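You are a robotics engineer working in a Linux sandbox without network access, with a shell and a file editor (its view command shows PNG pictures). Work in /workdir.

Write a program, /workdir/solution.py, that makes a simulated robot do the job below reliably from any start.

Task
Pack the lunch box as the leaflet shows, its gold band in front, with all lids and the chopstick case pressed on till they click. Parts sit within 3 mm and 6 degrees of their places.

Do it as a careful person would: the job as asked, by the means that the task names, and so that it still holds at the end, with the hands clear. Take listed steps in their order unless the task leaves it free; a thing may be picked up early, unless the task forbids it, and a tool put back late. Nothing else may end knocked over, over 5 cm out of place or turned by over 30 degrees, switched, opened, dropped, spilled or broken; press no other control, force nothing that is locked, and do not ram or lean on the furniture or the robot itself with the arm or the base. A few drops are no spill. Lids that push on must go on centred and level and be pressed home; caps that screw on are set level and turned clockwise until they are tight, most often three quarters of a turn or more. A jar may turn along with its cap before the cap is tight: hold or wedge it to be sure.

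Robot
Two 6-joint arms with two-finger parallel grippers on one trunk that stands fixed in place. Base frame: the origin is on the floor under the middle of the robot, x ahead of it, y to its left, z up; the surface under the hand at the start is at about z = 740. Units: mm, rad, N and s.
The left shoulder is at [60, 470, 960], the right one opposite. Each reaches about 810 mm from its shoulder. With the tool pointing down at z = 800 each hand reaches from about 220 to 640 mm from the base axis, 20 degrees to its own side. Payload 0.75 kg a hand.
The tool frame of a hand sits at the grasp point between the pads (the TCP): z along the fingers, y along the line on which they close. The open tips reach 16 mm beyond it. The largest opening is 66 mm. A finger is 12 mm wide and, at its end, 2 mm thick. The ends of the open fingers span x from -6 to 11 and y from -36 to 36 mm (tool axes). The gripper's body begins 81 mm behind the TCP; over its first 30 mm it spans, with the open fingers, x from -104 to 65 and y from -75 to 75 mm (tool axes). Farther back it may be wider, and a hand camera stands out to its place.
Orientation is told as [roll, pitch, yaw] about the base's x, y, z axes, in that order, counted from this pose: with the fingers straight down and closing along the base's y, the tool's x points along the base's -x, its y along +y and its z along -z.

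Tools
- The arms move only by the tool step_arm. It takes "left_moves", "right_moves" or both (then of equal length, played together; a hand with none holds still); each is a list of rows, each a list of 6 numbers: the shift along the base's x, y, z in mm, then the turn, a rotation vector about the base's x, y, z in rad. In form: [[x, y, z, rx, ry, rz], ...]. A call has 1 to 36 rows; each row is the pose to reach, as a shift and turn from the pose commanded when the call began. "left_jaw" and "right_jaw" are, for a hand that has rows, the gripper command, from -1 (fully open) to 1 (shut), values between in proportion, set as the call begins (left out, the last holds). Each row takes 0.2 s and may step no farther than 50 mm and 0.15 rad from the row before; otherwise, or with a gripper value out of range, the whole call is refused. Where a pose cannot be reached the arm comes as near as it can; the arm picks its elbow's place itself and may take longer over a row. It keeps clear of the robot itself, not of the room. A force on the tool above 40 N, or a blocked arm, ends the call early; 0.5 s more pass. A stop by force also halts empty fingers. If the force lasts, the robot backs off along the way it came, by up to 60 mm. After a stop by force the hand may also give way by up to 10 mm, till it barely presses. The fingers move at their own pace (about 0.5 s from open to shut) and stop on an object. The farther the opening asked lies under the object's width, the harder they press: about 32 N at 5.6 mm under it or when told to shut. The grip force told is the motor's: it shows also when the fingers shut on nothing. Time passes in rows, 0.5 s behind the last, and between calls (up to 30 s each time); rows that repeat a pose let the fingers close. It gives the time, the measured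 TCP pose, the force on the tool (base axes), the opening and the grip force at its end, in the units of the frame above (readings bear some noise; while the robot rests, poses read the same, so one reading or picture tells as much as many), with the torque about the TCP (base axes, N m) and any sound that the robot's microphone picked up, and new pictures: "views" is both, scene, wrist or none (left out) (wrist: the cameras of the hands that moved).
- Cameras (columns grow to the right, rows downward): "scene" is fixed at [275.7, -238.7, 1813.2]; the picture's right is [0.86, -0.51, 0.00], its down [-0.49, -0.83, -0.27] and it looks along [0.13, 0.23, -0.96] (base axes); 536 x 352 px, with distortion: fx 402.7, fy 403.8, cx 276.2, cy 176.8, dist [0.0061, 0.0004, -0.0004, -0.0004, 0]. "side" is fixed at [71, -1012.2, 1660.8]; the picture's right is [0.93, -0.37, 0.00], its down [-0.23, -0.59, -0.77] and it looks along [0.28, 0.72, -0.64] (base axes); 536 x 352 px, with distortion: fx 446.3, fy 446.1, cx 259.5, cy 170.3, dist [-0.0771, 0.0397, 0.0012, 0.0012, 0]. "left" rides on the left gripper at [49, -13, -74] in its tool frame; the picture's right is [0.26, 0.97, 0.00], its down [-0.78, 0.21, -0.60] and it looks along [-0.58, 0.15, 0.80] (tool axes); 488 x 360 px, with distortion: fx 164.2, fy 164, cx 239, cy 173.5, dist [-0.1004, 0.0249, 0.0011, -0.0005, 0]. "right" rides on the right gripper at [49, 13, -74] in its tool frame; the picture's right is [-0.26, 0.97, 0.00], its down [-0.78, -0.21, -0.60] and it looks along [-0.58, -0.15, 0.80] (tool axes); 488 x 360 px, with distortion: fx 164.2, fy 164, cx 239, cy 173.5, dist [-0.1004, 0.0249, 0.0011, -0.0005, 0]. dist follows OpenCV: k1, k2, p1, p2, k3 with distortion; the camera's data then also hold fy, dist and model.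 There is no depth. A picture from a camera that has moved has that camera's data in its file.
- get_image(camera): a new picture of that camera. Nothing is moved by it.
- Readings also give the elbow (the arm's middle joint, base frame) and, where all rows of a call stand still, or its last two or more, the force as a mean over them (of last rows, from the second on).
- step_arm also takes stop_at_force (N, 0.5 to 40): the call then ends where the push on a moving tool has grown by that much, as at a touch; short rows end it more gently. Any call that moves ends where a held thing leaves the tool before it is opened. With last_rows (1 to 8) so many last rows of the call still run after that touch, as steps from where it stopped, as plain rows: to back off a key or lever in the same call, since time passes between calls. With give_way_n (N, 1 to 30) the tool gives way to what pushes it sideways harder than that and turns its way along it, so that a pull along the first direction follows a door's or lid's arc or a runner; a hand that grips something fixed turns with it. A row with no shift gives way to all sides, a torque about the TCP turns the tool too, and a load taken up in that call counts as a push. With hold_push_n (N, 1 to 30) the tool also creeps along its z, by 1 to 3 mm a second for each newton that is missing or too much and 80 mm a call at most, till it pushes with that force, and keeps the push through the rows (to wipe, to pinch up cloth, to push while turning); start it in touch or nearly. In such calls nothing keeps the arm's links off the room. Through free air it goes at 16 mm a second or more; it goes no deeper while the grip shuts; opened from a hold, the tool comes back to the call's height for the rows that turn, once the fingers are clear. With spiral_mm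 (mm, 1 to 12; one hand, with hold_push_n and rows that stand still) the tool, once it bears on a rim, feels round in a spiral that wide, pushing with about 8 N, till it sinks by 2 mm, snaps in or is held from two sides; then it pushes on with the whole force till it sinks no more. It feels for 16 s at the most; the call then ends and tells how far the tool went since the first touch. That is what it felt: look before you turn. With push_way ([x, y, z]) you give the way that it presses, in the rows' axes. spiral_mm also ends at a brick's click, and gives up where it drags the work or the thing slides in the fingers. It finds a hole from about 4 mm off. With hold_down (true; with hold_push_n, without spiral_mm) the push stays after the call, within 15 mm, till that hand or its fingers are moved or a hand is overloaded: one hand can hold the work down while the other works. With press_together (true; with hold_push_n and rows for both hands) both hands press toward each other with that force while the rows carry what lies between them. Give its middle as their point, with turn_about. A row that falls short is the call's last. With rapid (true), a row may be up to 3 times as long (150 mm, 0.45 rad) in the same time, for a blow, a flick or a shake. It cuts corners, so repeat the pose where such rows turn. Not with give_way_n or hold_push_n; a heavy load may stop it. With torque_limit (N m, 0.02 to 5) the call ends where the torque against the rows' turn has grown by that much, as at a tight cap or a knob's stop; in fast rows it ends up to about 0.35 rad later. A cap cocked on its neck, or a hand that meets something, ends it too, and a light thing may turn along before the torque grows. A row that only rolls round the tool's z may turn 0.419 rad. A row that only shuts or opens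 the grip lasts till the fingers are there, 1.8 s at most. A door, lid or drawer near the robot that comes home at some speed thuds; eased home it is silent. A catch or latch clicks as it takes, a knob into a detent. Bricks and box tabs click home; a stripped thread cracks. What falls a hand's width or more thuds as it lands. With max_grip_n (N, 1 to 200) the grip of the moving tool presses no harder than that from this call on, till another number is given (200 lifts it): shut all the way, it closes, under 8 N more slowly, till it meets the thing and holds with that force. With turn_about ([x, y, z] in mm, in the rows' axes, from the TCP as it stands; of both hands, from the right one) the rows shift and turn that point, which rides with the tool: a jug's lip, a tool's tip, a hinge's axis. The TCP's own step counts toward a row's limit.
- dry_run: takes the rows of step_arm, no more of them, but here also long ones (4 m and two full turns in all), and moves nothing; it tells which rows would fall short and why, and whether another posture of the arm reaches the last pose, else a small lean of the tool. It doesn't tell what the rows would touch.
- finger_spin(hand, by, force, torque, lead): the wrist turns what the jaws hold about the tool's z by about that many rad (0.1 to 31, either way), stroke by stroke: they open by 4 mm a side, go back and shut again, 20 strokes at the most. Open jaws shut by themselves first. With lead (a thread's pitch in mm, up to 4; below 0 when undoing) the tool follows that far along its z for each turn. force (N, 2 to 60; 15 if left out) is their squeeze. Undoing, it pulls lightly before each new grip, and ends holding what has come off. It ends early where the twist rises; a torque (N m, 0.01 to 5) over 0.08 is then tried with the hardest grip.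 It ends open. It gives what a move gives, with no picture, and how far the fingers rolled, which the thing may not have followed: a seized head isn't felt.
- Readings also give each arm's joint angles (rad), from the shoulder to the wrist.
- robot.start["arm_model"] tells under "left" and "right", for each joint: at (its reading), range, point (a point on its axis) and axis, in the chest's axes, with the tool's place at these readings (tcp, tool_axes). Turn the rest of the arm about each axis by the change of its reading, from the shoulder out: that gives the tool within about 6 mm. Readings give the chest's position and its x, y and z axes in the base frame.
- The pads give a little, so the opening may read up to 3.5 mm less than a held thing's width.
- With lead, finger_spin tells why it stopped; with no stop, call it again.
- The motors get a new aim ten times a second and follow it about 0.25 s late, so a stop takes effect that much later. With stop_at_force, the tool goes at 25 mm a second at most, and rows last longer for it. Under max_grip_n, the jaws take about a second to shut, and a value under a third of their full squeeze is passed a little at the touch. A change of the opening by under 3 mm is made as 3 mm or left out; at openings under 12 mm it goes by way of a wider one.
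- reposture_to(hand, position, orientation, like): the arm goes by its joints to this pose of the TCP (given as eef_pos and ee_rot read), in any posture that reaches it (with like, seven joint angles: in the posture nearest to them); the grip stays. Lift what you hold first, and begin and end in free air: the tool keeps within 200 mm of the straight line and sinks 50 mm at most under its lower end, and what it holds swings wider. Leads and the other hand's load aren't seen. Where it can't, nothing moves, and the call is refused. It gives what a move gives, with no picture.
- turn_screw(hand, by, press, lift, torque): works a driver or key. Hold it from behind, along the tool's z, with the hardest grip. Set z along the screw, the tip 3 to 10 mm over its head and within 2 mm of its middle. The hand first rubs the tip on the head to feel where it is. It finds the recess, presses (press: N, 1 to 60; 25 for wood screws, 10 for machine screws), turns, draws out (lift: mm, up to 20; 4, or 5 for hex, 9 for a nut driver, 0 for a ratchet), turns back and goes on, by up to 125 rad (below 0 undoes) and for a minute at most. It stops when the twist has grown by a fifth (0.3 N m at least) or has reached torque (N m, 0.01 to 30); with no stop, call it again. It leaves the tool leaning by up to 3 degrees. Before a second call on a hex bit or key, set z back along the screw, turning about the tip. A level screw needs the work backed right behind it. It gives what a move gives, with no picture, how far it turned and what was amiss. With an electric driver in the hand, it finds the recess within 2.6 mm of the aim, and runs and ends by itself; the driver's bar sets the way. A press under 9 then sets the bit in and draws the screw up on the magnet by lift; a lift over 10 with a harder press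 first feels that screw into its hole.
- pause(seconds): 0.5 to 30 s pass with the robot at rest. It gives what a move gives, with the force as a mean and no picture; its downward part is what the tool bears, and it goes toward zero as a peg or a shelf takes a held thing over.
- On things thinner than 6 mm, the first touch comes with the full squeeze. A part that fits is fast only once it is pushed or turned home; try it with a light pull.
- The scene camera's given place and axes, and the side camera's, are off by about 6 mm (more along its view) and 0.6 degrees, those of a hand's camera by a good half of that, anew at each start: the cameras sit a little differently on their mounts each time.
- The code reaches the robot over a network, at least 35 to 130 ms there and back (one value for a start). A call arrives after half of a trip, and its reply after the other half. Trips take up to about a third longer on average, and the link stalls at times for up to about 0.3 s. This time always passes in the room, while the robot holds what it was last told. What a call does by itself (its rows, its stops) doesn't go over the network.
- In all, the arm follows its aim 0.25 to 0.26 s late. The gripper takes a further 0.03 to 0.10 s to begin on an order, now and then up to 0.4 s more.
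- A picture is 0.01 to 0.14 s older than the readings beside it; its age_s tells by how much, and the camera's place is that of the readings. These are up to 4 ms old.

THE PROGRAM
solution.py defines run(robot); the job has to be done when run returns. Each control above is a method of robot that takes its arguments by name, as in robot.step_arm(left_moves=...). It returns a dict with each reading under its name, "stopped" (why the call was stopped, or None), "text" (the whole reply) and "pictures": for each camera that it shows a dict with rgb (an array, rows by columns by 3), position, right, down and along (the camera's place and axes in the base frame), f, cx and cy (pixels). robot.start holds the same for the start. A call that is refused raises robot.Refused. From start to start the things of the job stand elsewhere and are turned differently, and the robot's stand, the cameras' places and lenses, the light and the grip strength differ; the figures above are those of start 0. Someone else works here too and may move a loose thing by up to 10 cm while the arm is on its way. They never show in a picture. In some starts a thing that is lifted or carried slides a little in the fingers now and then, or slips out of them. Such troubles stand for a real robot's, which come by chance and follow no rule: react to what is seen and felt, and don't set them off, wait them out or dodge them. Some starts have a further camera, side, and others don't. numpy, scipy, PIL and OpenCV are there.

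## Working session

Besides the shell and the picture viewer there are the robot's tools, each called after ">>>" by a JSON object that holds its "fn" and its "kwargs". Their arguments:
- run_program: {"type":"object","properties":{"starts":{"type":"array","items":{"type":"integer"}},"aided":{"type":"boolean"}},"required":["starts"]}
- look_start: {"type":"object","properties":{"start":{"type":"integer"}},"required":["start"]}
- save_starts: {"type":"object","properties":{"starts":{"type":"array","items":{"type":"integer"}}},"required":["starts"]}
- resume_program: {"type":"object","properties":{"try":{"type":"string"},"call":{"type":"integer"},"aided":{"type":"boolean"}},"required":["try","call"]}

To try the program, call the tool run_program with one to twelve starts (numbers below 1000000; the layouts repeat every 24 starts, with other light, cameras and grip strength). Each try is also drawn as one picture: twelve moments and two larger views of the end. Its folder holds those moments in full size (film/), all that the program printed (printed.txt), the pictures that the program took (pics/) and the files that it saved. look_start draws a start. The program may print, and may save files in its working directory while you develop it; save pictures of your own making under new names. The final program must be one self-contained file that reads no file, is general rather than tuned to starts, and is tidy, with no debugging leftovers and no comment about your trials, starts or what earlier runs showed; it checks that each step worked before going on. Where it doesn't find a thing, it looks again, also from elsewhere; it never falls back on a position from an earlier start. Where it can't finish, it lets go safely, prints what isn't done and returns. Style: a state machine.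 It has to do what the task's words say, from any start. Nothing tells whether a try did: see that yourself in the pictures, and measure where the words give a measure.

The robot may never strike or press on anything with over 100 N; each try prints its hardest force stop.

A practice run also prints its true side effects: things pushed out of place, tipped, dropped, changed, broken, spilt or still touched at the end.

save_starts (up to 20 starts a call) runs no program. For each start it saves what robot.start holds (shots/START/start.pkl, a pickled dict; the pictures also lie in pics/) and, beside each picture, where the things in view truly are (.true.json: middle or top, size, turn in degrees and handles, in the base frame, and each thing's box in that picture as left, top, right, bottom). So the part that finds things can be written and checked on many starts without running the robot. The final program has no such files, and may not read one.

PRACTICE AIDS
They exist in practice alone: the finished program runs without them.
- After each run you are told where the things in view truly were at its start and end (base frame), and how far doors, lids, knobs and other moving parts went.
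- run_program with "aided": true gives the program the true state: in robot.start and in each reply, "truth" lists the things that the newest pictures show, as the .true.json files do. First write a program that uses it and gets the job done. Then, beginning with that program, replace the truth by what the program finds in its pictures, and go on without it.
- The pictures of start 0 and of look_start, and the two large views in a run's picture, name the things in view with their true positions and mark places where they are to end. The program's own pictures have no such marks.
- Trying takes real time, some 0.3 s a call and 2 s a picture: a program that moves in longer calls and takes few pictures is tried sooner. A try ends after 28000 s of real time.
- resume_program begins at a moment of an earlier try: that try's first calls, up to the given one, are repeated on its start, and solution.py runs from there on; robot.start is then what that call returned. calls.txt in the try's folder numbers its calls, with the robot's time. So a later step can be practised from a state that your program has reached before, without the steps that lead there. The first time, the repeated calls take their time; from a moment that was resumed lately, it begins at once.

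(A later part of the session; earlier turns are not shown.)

```bash
cd /workdir; cat src/c_view.py src/d_box.py
```

```text
# ---------------------------------------------------------------- pictures

# A finger's outline as the camera sees it, and corners of its hull; y counts from the pad.
FINGER_OUTLINE = np.array([[-24.1, 5.85, -45.0], [-2.2, -0.1, 16.0], [7.9, 0.1, 16.0], [15.2, 17.55, -22.0]])
FINGER_HULLS = (np.vstack([FINGER_OUTLINE, [[-27, 6, -58], [-27, 26, -58], [0, 7, -75]]]),
                np.array([[15, 3, -22], [15, 17.5, -22], [24, 23, -40], [32, 27, -54], [32, 6, -54], [24, 27, -72],
                          [-14, 6, -75], [-27, 26, -58]]))


def camera_pose(picture):
    axes = np.array([picture["right"], picture["down"], picture["along"]], float).T
    return np.array(picture["position"], float), Rotation.from_matrix(axes).as_matrix()


def sample(image, pixels):
    return map_coordinates(image, [pixels[..., 1], pixels[..., 0]], order=1, mode="nearest")


class View:
    """A hand camera's picture with the arm's readings, so that it follows each new calibration."""

    def __init__(self, picture, arm):
        self.arm, self.q, self.width = arm, arm.q, arm.width
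        self.rgb = np.asarray(picture["rgb"], np.float32)
        self.focal = np.array([picture["f"], picture.get("fy", picture["f"])])
        self.centre = np.array([picture["cx"], picture["cy"]]) - 0.5
        self.distortion = np.array(picture.get("dist", np.zeros(5)), float)
        self.features = {}
        self.update()

    def update(self):
        self.tool = self.arm.pose_at(self.q)
        self.camera = compose(self.tool, self.arm.mount)
        self.hidden = np.zeros(self.rgb.shape[:2], np.float32)
        for side, hull in itertools.product((1, -1), FINGER_HULLS):
            self.hide(apply(self.tool, (hull + [0, self.width / 2, 0]) * [1, side, 1]))
        self.hidden[-40:] = 1

    def hide(self, corners, margin=3):
        """Leave out the part of the picture that a convex body with these corners covers."""
        local = (corners - self.camera[0]) @ self.camera[1]
        hull = cv2.convexHull((local[:, :2] / np.maximum(local[:, 2:], 2.0)).astype(np.float32))[:, 0]
        rim = (hull[:, None] + np.linspace(0, 1, 40)[:, None] * (np.roll(hull, -1, 0) - hull)[:, None]).reshape(-1, 2)
        polygon = self.pixels(np.c_[rim, np.ones(len(rim))]).round().astype(np.int32)
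        cv2.fillPoly(self.hidden, [polygon], 1.0)
        cv2.polylines(self.hidden, [polygon], True, 1.0, 2 * margin)

    def project(self, points):
        return self.pixels((points - self.camera[0]) @ self.camera[1])

    def pixels(self, local):
        depth = np.maximum(local[..., 2], np.hypot(local[..., 0], local[..., 1]) / 2.6 + 1e-6)
        x, y = local[..., 0] / depth, local[..., 1] / depth
        k1, k2, p1, p2, k3 = self.distortion
        r2 = x * x + y * y
        gain = 1 + r2 * (k1 + r2 * (k2 + r2 * k3))
        return np.stack([x * gain + 2 * p1 * x * y + p2 * (r2 + 2 * x * x),
                         y * gain + p1 * (r2 + 2 * y * y) + 2 * p2 * x * y], -1) * self.focal + self.centre

    def shows(self, pixels, hidden=None):
        height, width = self.hidden.shape
        inside = (pixels > 1).all(-1) & (pixels[..., 0] < width - 2) & (pixels[..., 1] < height - 2)
        return inside & (sample(self.hidden if hidden is None else hidden, pixels) == 0)

    def darkness(self):
        return -cv2.GaussianBlur(self.rgb.mean(2), (0, 0), 0.6) / 120

    def colours(self):
        """Red, green and blue, with the table at about one in each."""
        if "colours" not in self.features:
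            rgb = cv2.GaussianBlur(self.rgb, (0, 0), 0.6) / self.arm.tint
            pale = (np.ptp(rgb, axis=2) < 0.15 * rgb.mean(2)) & (self.hidden == 0)
            level = np.clip(np.percentile(np.r_[rgb[pale].mean(1), 150.0], 80), 130.0, 220.0)
            self.features["colours"] = np.moveaxis(rgb / level, 2, 0).astype(np.float32)
        return self.features["colours"]

    def hues(self):
        """Logarithms of red over green and of blue over green."""
        red, green, blue = self.colours() + 0.025
        return np.log(red / green), np.log(blue / green)


def polyline(corners, outward, spacing=5.0, trim=2.0):
    """Points along straight edges, with their directions and a way out of the body for each."""
    rows = []
    for (a, b), out in zip(corners, outward):
        a, b = np.array(a, float), np.array(b, float)
        size = length(b - a)
        for t in np.linspace(trim, size - trim, max(2, int(size / spacing))):
            rows.append([a + (b - a) * t / size, (b - a) / size, out])
    return np.array(rows, float).reshape(-1, 3, 3)


def block_outline(low, high, eye, feet=True, spacing=5.0):
    """The silhouette of a block between two corners, seen from eye; without feet, its top edges alone."""
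    low, high = np.array(low, float), np.array(high, float)
    edges, outward = [], []
    for axis, (s, t) in itertools.product(range(3), itertools.product((-1, 1), repeat=2)):
        u, v = (axis + 1) % 3, (axis + 2) % 3
        out = np.zeros(3)
        out[u], out[v] = s, t
        a, b = np.where(out > 0, high, low), np.where(out < 0, low, high)
        if (s * (eye[u] - a[u]) > 0) != (t * (eye[v] - a[v]) > 0) and (feet or out[2] > 0):
            edges.append((a, b))
            outward.append(out)
    return polyline(edges, outward, spacing)


def hull_outline(corners, eye, spacing=2.5):
    """The silhouette of a convex body with these corners, seen from eye."""
    middle = corners.mean(0)
    along = (middle - eye) / length(middle - eye)
    right = np.cross(along, np.eye(3)[abs(along).argmin()])
    rays = corners - eye
    flat = rays @ np.array([right, np.cross(along, right)]).T / (rays @ along)[:, None]
    starts = corners[cv2.convexHull(flat.astype(np.float32), returnPoints=False)[:, 0]]
    edges = np.roll(starts, -1, 0) - starts
    sizes = np.linalg.norm(np.cross(edges, along), axis=1)
    ends = np.cumsum(sizes)
    ticks = np.arange(spacing / 2, ends[-1], spacing)
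    which = np.searchsorted(ends, ticks)
    points = starts[which] + edges[which] * (1 - (ends[which] - ticks) / sizes[which])[:, None]
    return np.stack([points, edges[which] / sizes[which, None], (points - middle) / 10], 1)


def lathe(*profile):
    """Corners of a body of revolution, from (radius, height) pairs."""
    angles = np.linspace(0, 2 * np.pi, 60, endpoint=False)
    return np.array([[radius * np.cos(a), radius * np.sin(a), height] for radius, height in profile for a in angles])


def block(size, foot=0.0):
    """Corners of a block that stands on its frame's origin, or on a foot of this height."""
    return np.array(list(itertools.product((-size[0] / 2, size[0] / 2), (-size[1] / 2, size[1] / 2), (foot, size[2]))))


@dataclass
class Fit:
    pose: tuple
    information: np.ndarray     # about a step of the pose
    support: float              # share of the outline in view that lies on an edge
    count: int                  # points that do


def find_edges(view, image, pose, outline, reach, least, hidden=None, ridge=False):
    """For each point of an outline, the nearby place where the image falls most steeply on the way out, or peaks."""
    points = apply(pose, outline[:, 0])
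    pixels = view.project(points)
    along = view.project(points + 0.5 * outline[:, 1] @ pose[1].T) - pixels
    normals = along[:, ::-1] * [1, -1] / (np.linalg.norm(along, axis=1, keepdims=True) + 1e-9)
    out = view.project(points + 0.5 * outline[:, 2] @ pose[1].T) - pixels
    normals *= np.sign((out * normals).sum(1))[:, None]
    steps = np.arange(-reach - 1, reach + 1.01, 0.5)
    probes = pixels[:, None] + steps[:, None] * normals[:, None]
    profile, shown = sample(image, probes), view.shows(probes, hidden)
    fall = (profile[:, 1:-1] if ridge else profile[:, :-2] - profile[:, 2:]) * (shown[:, :-2] & shown[:, 2:])
    best = np.clip((fall * (1 - 0.4 * abs(steps[1:-1]) / reach)).argmax(1), 1, fall.shape[1] - 2)
    before, peak, after = (fall[np.arange(len(best)), best + k] for k in (-1, 0, 1))
    shift = steps[1:-1][best] + np.clip(0.25 * (before - after) / np.minimum(before - 2 * peak + after, -1e-6), -.5, .5)
    found = (peak > least) & (before > 0) & (after > 0)
    return outline[found, 0], normals[found], (pixels + shift[:, None] * normals)[found], int(shown[:, len(steps) // 2].sum())


def fit_outline(sights, outline, pose, spread, reaches=(8, 4, 2.5), least=0.08, roughness=0.4, **options):
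    """Move a body's pose till its outline lies on the edges in these (view, image) pairs.

    outline(eye) gives it in the body's axes.  spread is how far the given pose may be off, along and about
    the base's axes.  reaches are the widths searched, in pixels; roughness is how far true edges stray.
    """
    guess, prior = pose, np.diag(1 / np.square(spread))
    information, errors, shown = np.zeros((6, 6)), np.zeros(0), 0
    for reach in reaches:
        edges = [(view,) + find_edges(view, image, pose, outline(apply(inverse(pose), view.camera[0])), reach, least, **options)
                 for view, image in sights]
        shown = sum(edge[4] for edge in edges)

        def misses(trial):
            return np.concatenate([((view.project(apply(trial, points)) - targets) * normals).sum(1)
                                   for view, points, normals, targets, _ in edges])
        errors = misses(pose)
        slope = np.array([(misses(nudged(pose, 1e-4 * e)) - errors) / 1e-4 for e in np.eye(6)]).T
        for width in np.geomspace(reach, max(roughness, reach / 6), 6):
            weights = 1 / (1 + (errors / (2 * width)) ** 2) ** 2 / (2 * max(roughness, width / 3)) ** 2
            information = slope.T @ (slope * weights[:, None])
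            pull = slope.T @ (weights * errors) + prior @ difference(pose, guess)
            pose = nudged(pose, -np.linalg.solve(information + prior, pull))
            errors = misses(pose)
    count = int((abs(errors) < 2 * roughness).sum())
    return Fit(pose, information, count / max(shown, 1), count)


def finger_outline(width):
    edges, outward = [], []
    for side in (1, -1):
        corners = (FINGER_OUTLINE + [0, width / 2, 0]) * [1, side, 1]
        edges += zip(corners[:-1], corners[1:])
        outward += [[-1, -side, 0], [0, -side, 1], [1, side, 1]]
    return polyline(edges, outward, spacing=2.5)


def fit_mount(views):
    """How the camera sits on the hand, from the open fingers against the brightest of many backgrounds."""
    view = views[0]
    image = np.percentile([v.darkness() for v in views], 15, axis=0).astype(np.float32)
    outline = finger_outline(view.width)
    fit = fit_outline([(view, image)], lambda eye: outline, view.tool, [4] * 3 + [0.003] * 3, (20, 12, 6, 3, 2),
                      least=0.04, roughness=0.25, hidden=np.zeros_like(image))
    if fit.support < 0.5:
        raise Failed("the fingers are not seen by their camera, so nothing is packed")
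    return compose(inverse(fit.pose), view.camera)


def grid_points(low, high, cell, height):
    """Points of a level grid: rows along x, columns along y."""
    x, y = np.meshgrid(np.arange(low[0], high[0], cell), np.arange(low[1], high[1], cell), indexing="ij")
    return np.stack([x, y, np.full_like(x, height, float)], -1)


def mosaic(views, feature, points, steepest=0.95):
    """A feature's mean at these points over the views that show them from steeply enough above, and where any does."""
    total, weights = np.zeros(points.shape[:2], np.float32), np.zeros(points.shape[:2], np.float32)
    for view in views:
        pixels = view.project(points).astype(np.float32)
        rays = points - view.camera[0]
        distance = np.linalg.norm(rays, axis=-1)
        weight = (view.shows(pixels) & (-rays[..., 2] > np.cos(steepest) * distance)) * (-rays[..., 2] / distance) ** 4
        total += weight * cv2.remap(feature(view), pixels[..., 0], pixels[..., 1], cv2.INTER_LINEAR)
        weights += weight
    return total / (weights + 1e-9), weights > 0


def search(views, feature, size, height, low, high, round_shape=False, gap=5.0, cell=3.0, steepest=0.95):
    """Level places where a rectangle or disc of this size is high in a feature and its surround low.

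    Gives (contrast, pose) pairs, the best first.
    """
    points = grid_points(low, high, cell, height)
    values, shown = mosaic(views, feature, points, steepest)
    shown = shown.astype(np.float32)
    border = 8.0 + 0.06 * min(size)
    half = int((np.hypot(*size) / 2 + gap + border) / cell) + 1
    offsets = np.stack(np.meshgrid(*[np.arange(-half, half + 1) * cell] * 2, indexing="ij"), -1)
    turns = [0.0] if round_shape else np.arange(0, np.pi, np.pi / (18 if size[0] < 3 * size[1] else 45))
    scores = []
    for yaw in turns:
        local = abs(offsets @ rot_z(yaw)[:2, :2])
        beyond = np.linalg.norm(local, axis=-1) - size[0] / 2 if round_shape else (local - np.array(size) / 2).max(-1)
        means, enough = [], True
        for zone, least in ((beyond <= -min(gap, min(size) / 8), 0.55), ((beyond > gap) & (beyond < gap + border), 0.45)):
            kernel = (zone / zone.sum()).astype(np.float32)
            share = cv2.filter2D(shown, -1, kernel, borderType=cv2.BORDER_CONSTANT)
            means.append(cv2.filter2D(values, -1, kernel, borderType=cv2.BORDER_CONSTANT) / (share + 0.05))
            enough = enough & (share > least)
        scores.append(np.where(enough, means[0] - means[1], -1.0))
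    best, which = np.max(scores, 0), np.argmax(scores, 0)
    found = []
    while best.max() > 0.1 and len(found) < 8:
        spot = np.unravel_index(best.argmax(), best.shape)
        pose = points[spot], rot_z(turns[which[spot]])
        found.append((float(best[spot]), pose))
        best[(abs((points - pose[0]) @ pose[1])[..., :2] < np.array(size) / 2 + 22).all(-1)] = -1
    return found
# ---------------------------------------------------------------- the box, and calibration against it

BOX = np.array([228.0, 173.0, 54.0])                # its frame: on the table, x to the right, the band at -y
RIM = BOX - [0.9, 0.9, 0.0]                         # as its rounded edges show it
WALL = 4.0                                          # thickness of its walls and floor
WORK_LOW, WORK_HIGH = np.array([130.0, -640.0]), np.array([820.0, 520.0])
GAZE = np.array([-0.15, 0.0, 1.0])                  # tool axes: toward the middle of what the fingers leave free


def box_outline(eye):
    """The rim where it borders on what lies behind, but for the stretch over the gold band."""
    outline = block_outline(RIM * [-0.5, -0.5, 0], RIM * [0.5, 0.5, 1], eye, feet=False)
    if abs(eye[1]) > BOX[1] / 2 - 15:
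        outline = outline[(outline[:, 2, 1] * eye[1] <= 0) | (abs(outline[:, 0, 0]) > 68)]
    return outline


def blackness(view):
    grey = -view.darkness()
    return np.clip((np.percentile(grey[view.hidden == 0], 80) * 0.62 - grey) / 0.25, 0, 1).astype(np.float32)


def search_box(view, low=WORK_LOW + [100, 150], high=WORK_HIGH):
    found = search([view], blackness, BOX[:2], TABLE + BOX[2] / 2, low, high, gap=22.0, cell=5.0, steepest=1.1)
    if found and found[0][0] > 0.45:
        return flat_pose(*found[0][1][0][:2], TABLE, yaw_of(found[0][1]))
    return None


def fit_box(view, pose, spread, reaches=(8, 4, 2.5)):
    image = view.darkness()
    if reaches[0] > 8:
        pose = fit_outline([(view, cv2.GaussianBlur(blackness(view), (0, 0), 1))], box_outline, pose, spread,
                           reaches[:-2], roughness=1.0).pose
        reaches = reaches[-2:]
    return fit_outline([(view, image)], box_outline, pose, spread, reaches, roughness=0.3)


def aimed(arm, eye, target, yaw):
    """The tool pose that puts the camera at eye and has it gaze at target, the camera's side toward yaw."""
    tool = hand_turn(yaw)
    gaze, wanted = tool @ GAZE / length(GAZE), (target - eye) / length(target - eye)
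    axis = np.cross(gaze, wanted)
    tool = turn(axis / (length(axis) + 1e-9) * np.arccos(np.clip(gaze @ wanted, -1, 1))) @ tool
    return eye - tool @ arm.mount[0], tool


def view_pose(arm, target, height, back=0.0, aside=0.0, roll=0.0):
    """A pose for looking at target from this height over the table, shifted along the arm till it is in reach."""
    toward = np.r_[arm.shoulder[:2] - target[:2], 0.0]
    toward /= length(toward)
    for extra in sorted(np.arange(-150.0, 500.0, 10.0), key=abs):
        eye = np.r_[target[:2], TABLE + height] + (back + extra) * toward + aside * np.cross(UP, toward)
        pose = aimed(arm, eye, target, np.arctan2(toward[1], toward[0]) + roll)
        if arm.margin(pose) > 10:
            return pose
    return rest_pose(arm)


def calibrate(arms, mounts, sightings, box):
    """Fit the arms' joint offsets, their cameras' mounts and the box's place to (view, fit) pairs of the box."""
    terms = []
    for view, fit in sightings:
        slack = view.arm.jacobian(view.q, apply(inverse(view.tool), fit.pose[0])) * [1, 1, 1, 2.5, 1.5, 2.5] * 1e-3
        weight = fit.information @ np.linalg.inv(np.eye(6) + slack @ slack.T @ fit.information)
        values, vectors = np.linalg.eigh((weight + weight.T) / 2)
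        terms.append((view.arm, view.q, compose(inverse(view.camera), fit.pose),
                      (vectors * np.sqrt(np.maximum(values, 0))).T))
    spread = np.array([5, 5, 4, 0.003, 0.003, 0.012,                # the shoulder's pose
                       0, 0.008, 0.01, 0.06, 0.06, 0.06,            # the joints' offsets
                       0.4, 0.3, 0.5, 0.003, 0.003, 0.002])         # the camera's mount, about the fingertips

    def install(x):
        for arm, mount, part in zip(arms, mounts, x[:-3].reshape(len(arms), -1) * spread):
            arm.base = nudged((arm.shoulder, np.eye(3)), part[:6])
            arm.offset = part[6:12]
            arm.mount = compose(nudged((TIP, np.eye(3)), part[12:]), (mount[0] - TIP, mount[1]))
        return nudged(box, np.array([x[-3], x[-2], 0, 0, 0, x[-1] / 100]))

    def misses(x):
        place = install(x)
        errors = [root @ difference(compose(compose(arm.pose_at(q), arm.mount), seen), place)
                  for arm, q, seen, root in terms]
        return np.concatenate([e / (1 + e @ e / 12) ** 0.35 for e in errors] + [x[:-3]])

    return install(least_squares(misses, np.zeros(len(arms) * len(spread) + 3), x_scale="jac", max_nfev=25).x)


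def rest_pose(arm):
    return np.array([270.0, 400.0 * arm.sign, 1010.0]), hand_turn(np.pi)


def travel(arm, pose, height=900.0, pace=40.0):
    """Go to a pose with the tool at least at this height on the way, round what is out of reach."""
    here = arm.pose
    start, end = (raised(p, max(height - p[0][2], 0.0)) for p in (here, pose))
    stops = [start, end]
    if min(arm.margin(arm.pose_at(q)) for q in arm.line(start, end, pace)) < 0:
        hub = np.array([330.0, 250.0 * arm.sign, max(height, 900.0)])
        stops[1:1] = [(hub, start[1]), (hub, end[1])]
    arm.move(*stops, pose, pace=pace)


def find_box(arms):
    """Where the box roughly is, by the cameras of hands that are not yet calibrated."""
    for y, x in itertools.product((0.0, -150.0, 150.0), (520.0, 400.0)):
        for arm in arms:
            travel(arm, view_pose(arm, np.array([x, y, TABLE]), 420.0, back=220.0))
            box = search_box(arm.look())
            travel(arm, rest_pose(arm))
            if box is not None:
                return box
    raise Failed("the lunch box is not found, so nothing is packed")


def aligned(pose, like):
    """The box's pose, turned end for end if that makes it agree with another."""
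    return compose(pose, flat_pose(0, 0, 0, np.pi)) if pose[1][:, 0] @ like[1][:, 0] < 0 else pose


def tint_of(views):
    """The camera's colour cast, from the bright and pale things that it shows."""
    rgb = np.concatenate([view.rgb[view.hidden == 0][::7] for view in views])
    grey = rgb.mean(1)
    chosen = (grey > 110) & (rgb.max(1) < 245) & (np.ptp(rgb, axis=1) < 0.3 * grey) & (rgb[:, 1] < rgb[:, ::2].mean(1) * 1.07)
    return np.median(rgb[chosen] / grey[chosen, None], 0)


def touch(arm, spots):
    """Touch the nearest of these spots with the fingertips, and so correct the heights that the arm reads."""
    spot = min(spots, key=lambda point: length(point - arm.shoulder))
    toward = arm.shoulder - spot
    turns = [hand_turn(np.arctan2(toward[1], toward[0]), lean) for lean in np.arange(0, 0.45, 0.05)]
    pose = next((pose for pose in ((spot - tool @ TIP, tool) for tool in turns) if arm.margin(raised(pose, 70)) > 3), None)
    if pose is not None:
        arm.grip(0)
        travel(arm, raised(pose, 45))
        arm.settle(raised(pose, 45), within=2.0)
        arm.move(raised(pose, 5), pace=7)
        arm.sink(16, 8.0, step=2.0)
        gap = apply(arm.pose, TIP + [[5, 0, 0], [-5, 0, 0]])[:, 2].min() - spot[2]
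        say('level', arm.side, round(gap, 2), spot) #dbg
        if abs(gap) < 5:
            arm.level(gap)
        travel(arm, raised(pose, 70), height=0.0)
        arm.grip(OPEN)


def floor_spots(box):
    return apply(box, [[x, y, WALL] for x in (-55, 55) for y in (-30, 30)])


def calibrate_arms(arms):
    """Look at the box from all round with each hand, and calibrate.  Gives the box's pose and the views."""
    box = find_box(arms)
    sightings = []
    for arm in arms:
        views = []
        for height, back, aside, roll in ((390, 60, 0, 0.0), (330, 40, 70, 0.9), (300, 0, 0, 1.7), (370, 0, -50, 2.5),
                                          (330, 230, -60, 0.7), (400, 280, 60, -0.6), (270, 80, -40, -0.2),
                                          (340, 40, -80, -1.0), (290, 0, 20, -1.7), (380, 60, 50, -2.5)):
            travel(arm, view_pose(arm, box[0] + 40 * UP, height, back, aside, roll))
            views.append(arm.look())
        travel(arm, rest_pose(arm))
        arm.tint = tint_of(views)
        sightings += views
    return solve_calibration(arms, sightings, box), sightings


def solve_calibration(arms, views, box):
    """Calibrate from these views of the box, leaving out those whose rim does not fit."""
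    fingers = [fit_mount([view for view in views if view.arm is arm]) for arm in arms]
    for stage in range(3):
        if stage == 0:
            for arm, mount in zip(arms, fingers):
                arm.mount = mount
        sightings = []
        for view in views:
            view.update()
            if stage == 0:
                guess = search_box(view, box[0][:2] - 260, box[0][:2] + 260)
                if guess is None:
                    continue
                fit = fit_box(view, aligned(guess, box), [15, 15, 8, 0.06, 0.06, 0.1], (16, 10, 6, 4, 2.5))
            else:
                fit = fit_box(view, box, [5, 5, 4, 0.02, 0.02, 0.02])
            if fit.support > 0.75 and fit.count > 40:
                sightings.append((view, fit))
        if any(sum(view.arm is arm for view, _ in sightings) < 4 for arm in arms):
            raise Failed("the arms cannot be calibrated on the box, so nothing is packed")
        box = calibrate(arms, fingers, sightings, box)
    for view in views:
        view.update()
    return box
```

```bash
cd /workdir; cat src/e_parts.py src/f_scene.py
```

```text
# ---------------------------------------------------------------- the parts, and how they look

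def ramp(values, start, end):
    return np.clip((values - start) / (end - start), 0, 1).astype(np.float32)


def is_red(view):
    return ramp(view.hues()[0], 0.45, 0.7)


def is_green(view):
    warm, cool = view.hues()
    return ramp(warm, -0.2, -0.4) * ramp(cool, -0.3, -0.5)


def is_yellow(view):
    warm, cool = view.hues()
    return ramp(cool, -0.45, -0.65) * ramp(warm, 0.55, 0.4) * ramp(warm, -0.2, -0.05)


def is_brown(view):
    return ramp(view.hues()[0], 0.35, 0.55) * ramp(view.colours()[0], 1.0, 0.75)


def is_kimchi(view):
    return ramp(view.hues()[0], 0.22, 0.42) * ramp(view.colours()[0], 0.55, 0.85)


def is_white(view):
    return ramp(view.colours().min(0), 0.7, 1.05)


def is_black(view):
    return ramp(view.colours().max(0), 0.62, 0.42)


def redness(view):
    red, green, _ = view.colours()
    return red - 1.2 * green


def greenness(view):
    red, green, blue = view.colours()
    return 2 * green - red - blue


def yellowness(view):
    red, green, blue = view.colours()
    return (red + green) / 2 - blue


def brownness(view):
    red, _, blue = view.colours()
    return red - 1.3 * blue


def whiteness(view):
    return view.colours().min(0)


def rim_light(view):
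    grey = whiteness(view)
    return 2 * cv2.morphologyEx(grey, cv2.MORPH_TOPHAT, cv2.getStructuringElement(cv2.MORPH_ELLIPSE, (5, 5)))


@dataclass(eq=False)
class Kind:
    """A sort of part.  Its frame lies in the middle of its underside, x along its length."""
    name: str
    size: tuple
    colour: callable            # view -> 1 where the picture has its colour, else 0
    patch: tuple                # length, width and height of the level patch that has this colour
    edges: callable             # view -> image that falls across its outline
    corners: np.ndarray         # of the convex body whose silhouette is that outline
    roughness: float            # pixels by which its true outline strays
    pinch: tuple                # width and height at which the pads hold it
    squeeze: float              # N

    @property
    def round(self):
        return self.size[0] == self.size[1]

    @property
    def snaps(self):
        return self in (CUP_LID, BOX_LID, CASE)

    def outline(self, eye):
        outline = hull_outline(self.corners, eye)
        if self is BOX_LID:
            outline = outline[(abs(outline[:, 0, 1]) > 11) | (outline[:, 0, 2] < 20)]
        return outline


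LONG_DIVIDER = Kind("long divider", (218, 4, 46), is_red, (218, 14, 32),
                    redness, block((218, 4, 46), 10), 0.4, (4, 35), 200)
SHORT_DIVIDER = Kind("short divider", (163, 4, 46), is_red, (163, 14, 32),
                     redness, block((163, 4, 46), 10), 0.4, (4, 35), 200)
CROQUETTE = Kind("croquette", (44, 44, 26), is_yellow, (44, 44, 14),
                 yellowness, lathe((16, 1), (21.1, 6), (22.7, 13), (21.1, 20), (16, 25)), 0.8, (42, 13.5), 4)
CHICKEN = Kind("chicken bite", (41, 41, 32), is_brown, (41, 41, 16),
               brownness, lathe((15.5, 1), (20, 7), (22, 16), (20, 25), (15.5, 31)), 1.5, (39, 15.5), 4)
RICE = Kind("rice roll", (44, 44, 23), is_white, (42, 42, 23),
            whiteness, lathe((20.7, 23)), 0.4, (43, 18), 4)
CUP = Kind("kimchi cup", (41, 41, 28), is_kimchi, (31, 31, 22),
           rim_light, lathe((19.9, 28)), 0.5, (40, 21), 5)
CUP_LID = Kind("cup lid", (47, 47, 10), is_green, (47, 47, 7),
               greenness, lathe((23.4, 10)), 0.4, (47, 7), 7)
BOX_LID = Kind("box lid", (236, 181, 35), is_black, (70, 28, 24),
               View.darkness, block((70, 28, 35), 12), 0.4, (28, 22), 200)
CASE = Kind("chopstick case", (190, 18, 18), is_yellow, (190, 18, 12),
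            yellowness, block((190, 18, 18), 18), 0.4, (18, 14), 200)


@dataclass(eq=False)
class Part:
    kind: Kind
    place: tuple                # where the leaflet has it, in the frame of its base
    base: object = None         # the part that it is pressed onto, if that is not the box
    pose: tuple = None          # where it was last seen
    clicked: bool = False
    packed: bool = False
    tries: int = 0


def leaflet():
    """The parts in the order of the leaflet's steps."""
    floor, back, front, inner, outer = 4.0, 42.25, -42.25, 30.5, 81.5
    places = [(LONG_DIVIDER, 0, 0, floor, 0), (SHORT_DIVIDER, 0, 0, floor, np.pi / 2),
              (CROQUETTE, -inner, back, floor, 0), (CROQUETTE, -outer, back, floor, 0),
              (CHICKEN, outer, back, floor, 0), (CHICKEN, inner, back, floor, 0),
              (RICE, -inner, front, floor, 0), (RICE, -outer, front, floor, 0),
              (CUP, inner, front, floor, 0), (CUP, outer, front, floor, 0)]
    parts = [Part(kind, flat_pose(*place)) for kind, *place in places]
    parts += [Part(CUP_LID, flat_pose(0, 0, 20.0), cup) for cup in parts[-2:]] + [Part(BOX_LID, flat_pose(0, 0, 45.0))]
    return parts + [Part(CASE, flat_pose(0, 0, 28.0), parts[-1])]


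def fit_part(kind, views, pose, spread, reaches=(8, 4, 2.5)):
    """Fit a part's outline; spread is how far the pose may be off across, in height, in tilt and in yaw."""
    across, height, tilt, yaw = spread
    return fit_outline([(view, kind.edges(view)) for view in views], kind.outline, pose,
                       [across, across, height, tilt, tilt, 1e-4 if kind.round else yaw],
                       [max(reach, 3 * kind.roughness) for reach in reaches], 0.06, kind.roughness, ridge=kind is CUP)
# ---------------------------------------------------------------- what stands where

TRAY, HOLDER = (215.0, 165.0, 11.0), (226.0, 85.0, 14.0)
RIBS, CLIP = (13.0, 13.0, 44.0), (70.0, 28.0, 35.0)
LID_TOP = 12.0


def beyond(points, pose, size, is_round=False):
    """How far points lie outside the footprint of a block or cylinder."""
    local = abs((points - pose[0]) @ pose[1])[..., :2]
    return np.linalg.norm(local, axis=-1) - size[0] / 2 if is_round else (local - np.array(size[:2]) / 2).max(-1)


def footprint(pose, size):
    return apply(pose, polyline(*rectangle(size), spacing=8.0, trim=0.0)[:, 0])


def rectangle(size, height=0.0):
    """The edges of a level rectangle, and their ways out."""
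    corners = np.array([[1, 1, 0], [-1, 1, 0], [-1, -1, 0], [1, -1, 0]]) * [size[0] / 2, size[1] / 2, 0] + height * UP
    return list(zip(corners, np.roll(corners, -1, 0))), [[0, 1, 0], [-1, 0, 0], [0, -1, 0], [1, 0, 0]]


def banded(box, views):
    """The box's pose, turned end for end if need be so that the gold band is on its -y wall."""
    points = np.array([[x, -BOX[1] / 2, z] for x in range(-40, 41, 10) for z in range(14, 45, 5)], float)

    def gold(pose):
        facing = [view for view in views if apply(inverse(pose), view.camera[0])[1] < -BOX[1] / 2 - 60]
        values = [sample(yellowness(view), view.project(apply(pose, points))).mean() for view in facing
                  if view.shows(view.project(apply(pose, points))).mean() > 0.7]
        return np.median(values) if values else 0.03
    return max(box, compose(box, flat_pose(0, 0, 0, np.pi)), key=gold)


def table_edge(views):
    """The x of the table's front edge before the robot."""
    points = grid_points((150.0, -300.0), (420.0, 200.0), 3.0, TABLE)
    values, shown = mosaic(views, lambda view: ramp(view.colours()[2], 0.4, 0.75), points)
    profile = np.array([np.percentile(row[seen], 65) if seen.sum() > 10 else 0.0 for row, seen in zip(values, shown)])
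    return points[(profile[4:] - profile[:-4]).argmax() + 2, 0, 0]


class Scene:
    """The box, the parts and the things that they lie on."""

    def __init__(self, box, views):
        self.box = banded(box, views)
        self.edge = table_edge(views)
        self.parts = leaflet()
        self.lid = self.of(BOX_LID)[0]
        self.tray = self.holder = None

    def of(self, *kinds):
        return [part for part in self.parts if part.kind in kinds]

    def place_of(self, part):
        return compose(part.base.pose if part.base else self.box, part.place)

    def move_box(self, box):
        for part in self.parts:
            if part.pose is not None and part.pose[0][2] > TABLE + 2 and beyond(part.pose[0], self.box, BOX) < 0:
                part.pose = compose(box, compose(inverse(self.box), part.pose))
        self.box = box

    def ground(self, kind, point):
        """The height at which a part of this kind rests here."""
        if beyond(point, self.box, BOX) < 0:
            return TABLE + WALL
        if kind is not BOX_LID and self.lid.pose is not None and beyond(point, self.lid.pose, BOX_LID.size) < 0:
            return TABLE + LID_TOP
        if self.tray is None or beyond(point, self.tray, TRAY) < 0 or beyond(point, self.holder, HOLDER) < 0:
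            return TABLE + 4.0 * (kind in (LONG_DIVIDER, SHORT_DIVIDER, CROQUETTE, CHICKEN, RICE))
        return TABLE

    def candidates(self, part, views, low=WORK_LOW, high=WORK_HIGH):
        """Where the views show a part of this one's kind that is none of the others, the clearest first."""
        kind = part.kind
        others = [other for other in self.parts if other is not part and other.pose is not None
                  and (other.kind is not BOX_LID or kind is BOX_LID) and not (kind is CUP_LID and other.kind is CUP)]
        for contrast, pose in search(views, kind.colour, kind.patch[:2], TABLE + 4 + kind.patch[2], low, high, kind.round):
            pose = np.r_[pose[0][:2], self.ground(kind, pose[0])], pose[1]
            if contrast < 0.35 or any(beyond(pose[0], o.pose, o.kind.size, o.kind.round) < 8 for o in others):
                continue
            nearest = sorted((view for view in views if view.shows(view.project(apply(pose, kind.corners))).mean() > 0.4),
                             key=lambda view: length((view.camera[0] - pose[0]) * [1, 1, 0.5]))[:3]
            if nearest:
                fit = fit_part(kind, nearest, pose, (8.0, 0.3, 1e-3, 0.1), (10, 6, 4, 2.5))
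                say('cand', kind.name, round(contrast, 2), fit.pose[0], round(fit.support, 2), fit.count) #dbg
                if fit.support > 0.55:
                    yield fit.pose

    def find_all(self, views):
        """Find the parts not yet found; tells whether all now are."""
        for part in self.parts:
            if part.pose is None:
                part.pose = next(self.candidates(part, views), None)
        if any(part.pose is None for part in self.parts):
            return False
        self.place_supports()
        return True

    def place_supports(self):
        """The tray and the holder, from what stands in them.  The foods lie square to their tray."""
        long, short = (part.pose for part in self.of(LONG_DIVIDER, SHORT_DIVIDER))
        self.holder = flat_pose(*(long[0] + short[0])[:2] / 2, TABLE, yaw_of(long))
        foods = self.of(CROQUETTE, CHICKEN, RICE)
        centres = np.array([part.pose[0] for part in foods])
        along = centres[4:].mean(0) - centres[:2].mean(0)
        self.tray = flat_pose(*centres.mean(0)[:2], TABLE, np.arctan2(along[1], along[0]))
        for part in foods:
            part.pose = part.pose[0], self.tray[1]

    def solids(self, without=(), walls=True):
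        """(pose, size, round) of all that a hand could run into."""
        solids = [(self.tray, TRAY, False), (self.holder, HOLDER, False)]
        for axis, side in itertools.product((0, 1), (1, -1)) if walls else ():
            size, middle = BOX.copy(), np.zeros(3)
            size[axis], middle[axis] = WALL, side * (BOX[axis] - WALL) / 2
            solids.append((compose(self.box, flat_pose(*middle)), size, False))
            solids.append((compose(self.box, flat_pose(*middle * (1 - 4 / BOX))), RIBS, False))
        for part in self.parts:
            if part is self.lid and part not in without:
                solids += [(part.pose, BOX_LID.size[:2] + (LID_TOP,), False), (part.pose, CLIP, False)]
            elif part not in without:
                solids.append((part.pose, part.kind.size, part.kind.round))
        return solids

    def top(self, without=()):
        return max(pose[0][2] + size[2] for pose, size, _ in self.solids(without))


def clearance(points, solids):
    """The least distance from these points to the table and to the solids that stand on it."""
    least = points[:, 2].min() - TABLE
    for pose, size, is_round in solids:
        low = points[points[:, 2] < pose[0][2] + size[2] + least]
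        if len(low):
            least = min(least, np.maximum(beyond(low, pose, size, is_round), low[:, 2] - pose[0][2] - size[2]).min())
    return least
```

```bash
cd /workdir; cat src/g_plan.py
```

```text
# ---------------------------------------------------------------- planning

PAD = np.array([2.5, 0.0, 12.0])                    # where the pads meet a part, tool axes
LEANS = np.radians([0, 5, -5, 10, -10, 15, -15, 20, -20, 25, 30, 35])
HOVER = 75.0                                        # the most that a hand rises straight above a grip


def finger_points():
    rows = [(2.5 + x * (5.5 + 0.33 * d), y * min(2 + 0.4 * d, 27), 16 - d)
            for d in np.r_[0:48:3, 48:90:10] for x in np.linspace(-1, 1, 3 + d // 7) for y in (0, 0.5, 1)]
    return np.array(rows)


FINGER = finger_points()
PALM = np.array([(x, y, -81.0) for x in np.linspace(-104, 65, 12) for y in np.linspace(-75, 75, 11)]
                + [(x, y, -62.0) for x in (35, 50, 65) for y in (-30, -15, 0, 15, 30)])


def hand_points(width):
    """Points on the fingers and on the gripper's body, tool axes."""
    finger = FINGER + [0, width / 2, 0]
    return np.vstack([finger, finger * [1, -1, 1], PALM])


def pinching(point, yaw, lean):
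    """The tool's pose with the pads at this point."""
    tool = hand_turn(yaw, lean)
    return np.array(point, float) - tool @ PAD, tool


def grips(kind):
    """(effort, the tool's pose in the part's frame) for each way to hold a part, the easiest first."""
    offsets = {LONG_DIVIDER: (20, 35, 50, 65, 80, 95), SHORT_DIVIDER: (20, 30, 40, 50, 60)}.get(kind, (0,))
    yaws = (0.0,) if kind in (CUP, CUP_LID) else (0.0, np.pi)
    found = [((lean / 0.2) ** 2 + (offset / 40) ** 2, pinching((side * offset, 0, kind.pinch[1]), yaw, lean))
             for offset in offsets for side in ((1, -1) if offset else (1,)) for yaw in yaws for lean in LEANS]
    return sorted(found, key=lambda option: option[0])


def alike(kind, pose, tilted):
    """(effort, pose) for the poses in which a part may be taken to lie; tilted ones right themselves in the grip."""
    if kind in (CUP, CUP_LID):
        return [(0.0, (pose[0], rot_z(yaw))) for yaw in np.radians(np.arange(0, 360, 15))]
    if not tilted:
        return [(0.0, compose(pose, flat_pose(0, 0, 0, yaw))) for yaw in ((0,) if kind.round else (0, np.pi))]
    pivot = kind.pinch[1] * UP
    return [((tilt / 0.05) ** 2, compose(pose, (pivot - turn([tilt, 0, 0]) @ pivot, turn([tilt, 0, 0]))))
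            for tilt in np.radians([0, 4, -4, 8, -8, 12, -12, 16, -16, 20, -20])]


def strain(arm, pose):
    """How hard a pose is on the arm, coming from above."""
    margin = min(arm.margin(pose), arm.margin(raised(pose, HOVER)))
    return np.inf if margin < 1 else 20 / (margin + 4) + 0.2 * arm.joints(pose)[5] ** 2


def easiest(arm, grip, poses, solids, width, room):
    """The least effort, and its part pose, with which the hand has this grip on one of the poses.

    The fingers are to have some clearance at this opening, and should have room mm more.
    """
    best, points = (np.inf, None), apply(grip, hand_points(width))
    for effort, pose in sorted(((e + strain(arm, compose(p, grip)), p) for e, p in poses), key=lambda option: option[0]):
        if effort >= best[0]:
            break
        gap = clearance(apply(pose, points), solids)
        effort += 4 * max(0.0, 1 - gap / room) ** 2
        if gap > -1.5 and effort < best[0]:
            best = effort, pose
    return best


@dataclass
class Transfer:
    """How one hand takes a part and where it puts it; grip is the tool's pose in the part's frame."""
    effort: float = np.inf
    arm: Arm = None
    grip: tuple = None
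    start: tuple = None
    goal: tuple = None


def plan_transfer(arms, kind, start, goal, solids):
    best = Transfer()
    starts, goals = alike(kind, start, True), alike(kind, goal, False)
    for (effort, grip), arm in itertools.product(grips(kind), arms):
        if effort >= best.effort:
            break
        putting, end = easiest(arm, grip, goals, solids, kind.pinch[0], 4.0)
        if effort + putting < best.effort:
            taking, begin = easiest(arm, grip, starts, solids, kind.pinch[0], 8.0)
            if effort + putting + taking < best.effort:
                best = Transfer(effort + putting + taking, arm, grip, begin, end)
    return best


def parking(scene, part):
    """Free places to stand a small part for a while: on the box's lid, and in the box once that is divided."""
    spots = []
    if part.kind in (CUP, CUP_LID) and not scene.lid.packed:
        spots += [compose(scene.lid.pose, flat_pose(x, y, LID_TOP)) for x in (-86, -29, 29, 86) for y in (-56, 56)]
    if part.kind.round and scene.of(SHORT_DIVIDER)[0].packed:
        spots += [compose(scene.box, other.place) for other in scene.of(RICE, CUP) if other is not part]
    return [spot for spot in spots if all(other.kind is BOX_LID or beyond(spot[0], other.pose, other.kind.size,
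                                                                          other.kind.round) > 26 for other in scene.parts)]


def plan_route(scene, arms, part, goals):
    """The first transfer on the easiest way to one of the goals: straight there, or by way of a parking place.

    Gives the whole way's effort, the transfer, and whether it ends at a goal.
    """
    solids = scene.solids(without=[part])

    def onward(start):
        return min((plan_transfer(arms, part.kind, start, goal, solids) for goal in goals), key=lambda t: t.effort)
    direct = onward(part.pose)
    best = direct.effort, direct, True
    for spot in parking(scene, part) if direct.effort > 16 else ():
        first = plan_transfer(arms, part.kind, part.pose, spot, solids)
        if first.effort + 8 < best[0]:
            best = min(best, (first.effort + 8 + onward(spot).effort, first, False), key=lambda option: option[0])
    return best


def box_room(scene, box):
    """How far the box in this pose keeps from the things that stay where they are."""
    edge = footprint(box, BOX)
    fixed = [(scene.tray, TRAY), (scene.holder, HOLDER)] + [(part.pose, part.kind.size) for part in scene.of(BOX_LID, CASE)]
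    return min(min(beyond(edge, pose, size).min(), beyond(footprint(pose, size), box, BOX).min()) for pose, size in fixed)


def plan_station(scene, arms):
    """Where the box, band in front, is easiest to pack: near the table's edge, and as near the tray as it can be."""
    options, home = [], scene.box
    for turned in np.radians([0, -6, -12, -18, -24]):
        x = max(scene.edge + BOX[1] / 2 - 6, 298.0) + 25 * abs(turned)
        boxes = (flat_pose(x, y, TABLE, turned - np.pi / 2) for y in np.arange(30.0, -260.0, -3.0))
        box = next((box for box in boxes if box_room(scene, box) > 14
                    and arms[1].margin(compose(box, pinching((0, 0, 70), 0, 0))) > 20), None)
        if box is not None:
            scene.move_box(box)
            walls = scene.solids(without=scene.parts)
            efforts = [plan_transfer(arms, part.kind, part.pose, compose(box, part.place), walls).effort
                       for part in scene.parts[:8]]
            say('station', box[0], np.degrees(turned), np.round(efforts, 1)) #dbg
            options.append((sum(efforts[:2]) + 0.3 * np.minimum(efforts[2:], 20).sum() + (turned / 0.15) ** 2, box))
            scene.move_box(home)
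    if not options:
        raise Failed("there is no room for the box within reach of both hands, so nothing is packed")
    return min(options, key=lambda option: option[0])[1]


def between(a, b):
    """Poses from a to b, about 10 mm apart at the box's corners."""
    step = difference(b, a)
    count = int((length(step[:3]) + 140 * length(step[3:])) / 10) + 1
    return [nudged(a, step * (i + 1) / count) for i in range(count)]


def plan_slide(scene, station):
    """The poses through which the box slides to its station, straight or by way of a turning place."""
    def worth(path):
        back = footprint(scene.box, BOX)[:, 0].max() + 4
        room = min(min(box_room(scene, box), 14 + back - footprint(box, BOX)[:, 0].max()) for box in path[1::2] + path[-1:])
        return min(room, 12.0) - 0.05 * len(path)
    paths = [between(scene.box, station)]
    if worth(paths[0]) < 8:
        for dx, dy, share in itertools.product((0, 40, 80), (20, -15, -50), (0.0, 0.5)):
            middle = flat_pose(*station[0] + [dx, dy, 0], yaw_of(scene.box) + share * wrap(yaw_of(station) - yaw_of(scene.box)))
            paths.append(between(scene.box, middle) + between(middle, station))
            paths.append(between(scene.box, middle) + between(middle, (middle[0], station[1]))
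                         + between((middle[0], station[1]), station))
    return max(paths, key=worth)


def plan_drag(scene, arms, path):
    """The hand and its grip on a wall that take the box farthest along a path, and how many poses far."""
    best = (np.inf, None, None, 0)
    solids = scene.solids(walls=False)
    for side, offset, flip, lean, arm in itertools.product(range(4), (-55, -28, 28, 55), (0, np.pi), (0, 0.25, 0.5), arms):
        wall = flat_pose(0, 0, 0, side * np.pi / 2)
        grip = compose(wall, pinching((offset, (BOX[1 - side % 2] - WALL) / 2, BOX[2] - 14), flip, lean))
        tools = [compose(box, grip) for box in [scene.box] + path]
        if strain(arm, tools[0]) < np.inf:
            rolls = np.array([arm.joints(tool)[5] for tool in tools])
            count = len(list(itertools.takewhile(lambda tool: strain(arm, tool) < np.inf, tools[1:])))
            count = min([count] + list(np.flatnonzero(abs(np.diff(rolls)) > 1)))
            effort = 100 * (1 - count / len(path)) + (lean / 0.3) ** 2 + strain(arm, tools[0]) + strain(arm, tools[count])
            effort += np.mean([abs(np.cross(a[0] - b[0], b[1] @ grip[0])[2]) / 150 for a, b in zip(path[1:], path)] or [0])
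            if count and effort < best[0] and all(clearance(apply(tool, hand_points(16)), solids) > 3 for tool in tools[:count + 1:3]):
                best = effort, arm, grip, count
    return best[1:]
```

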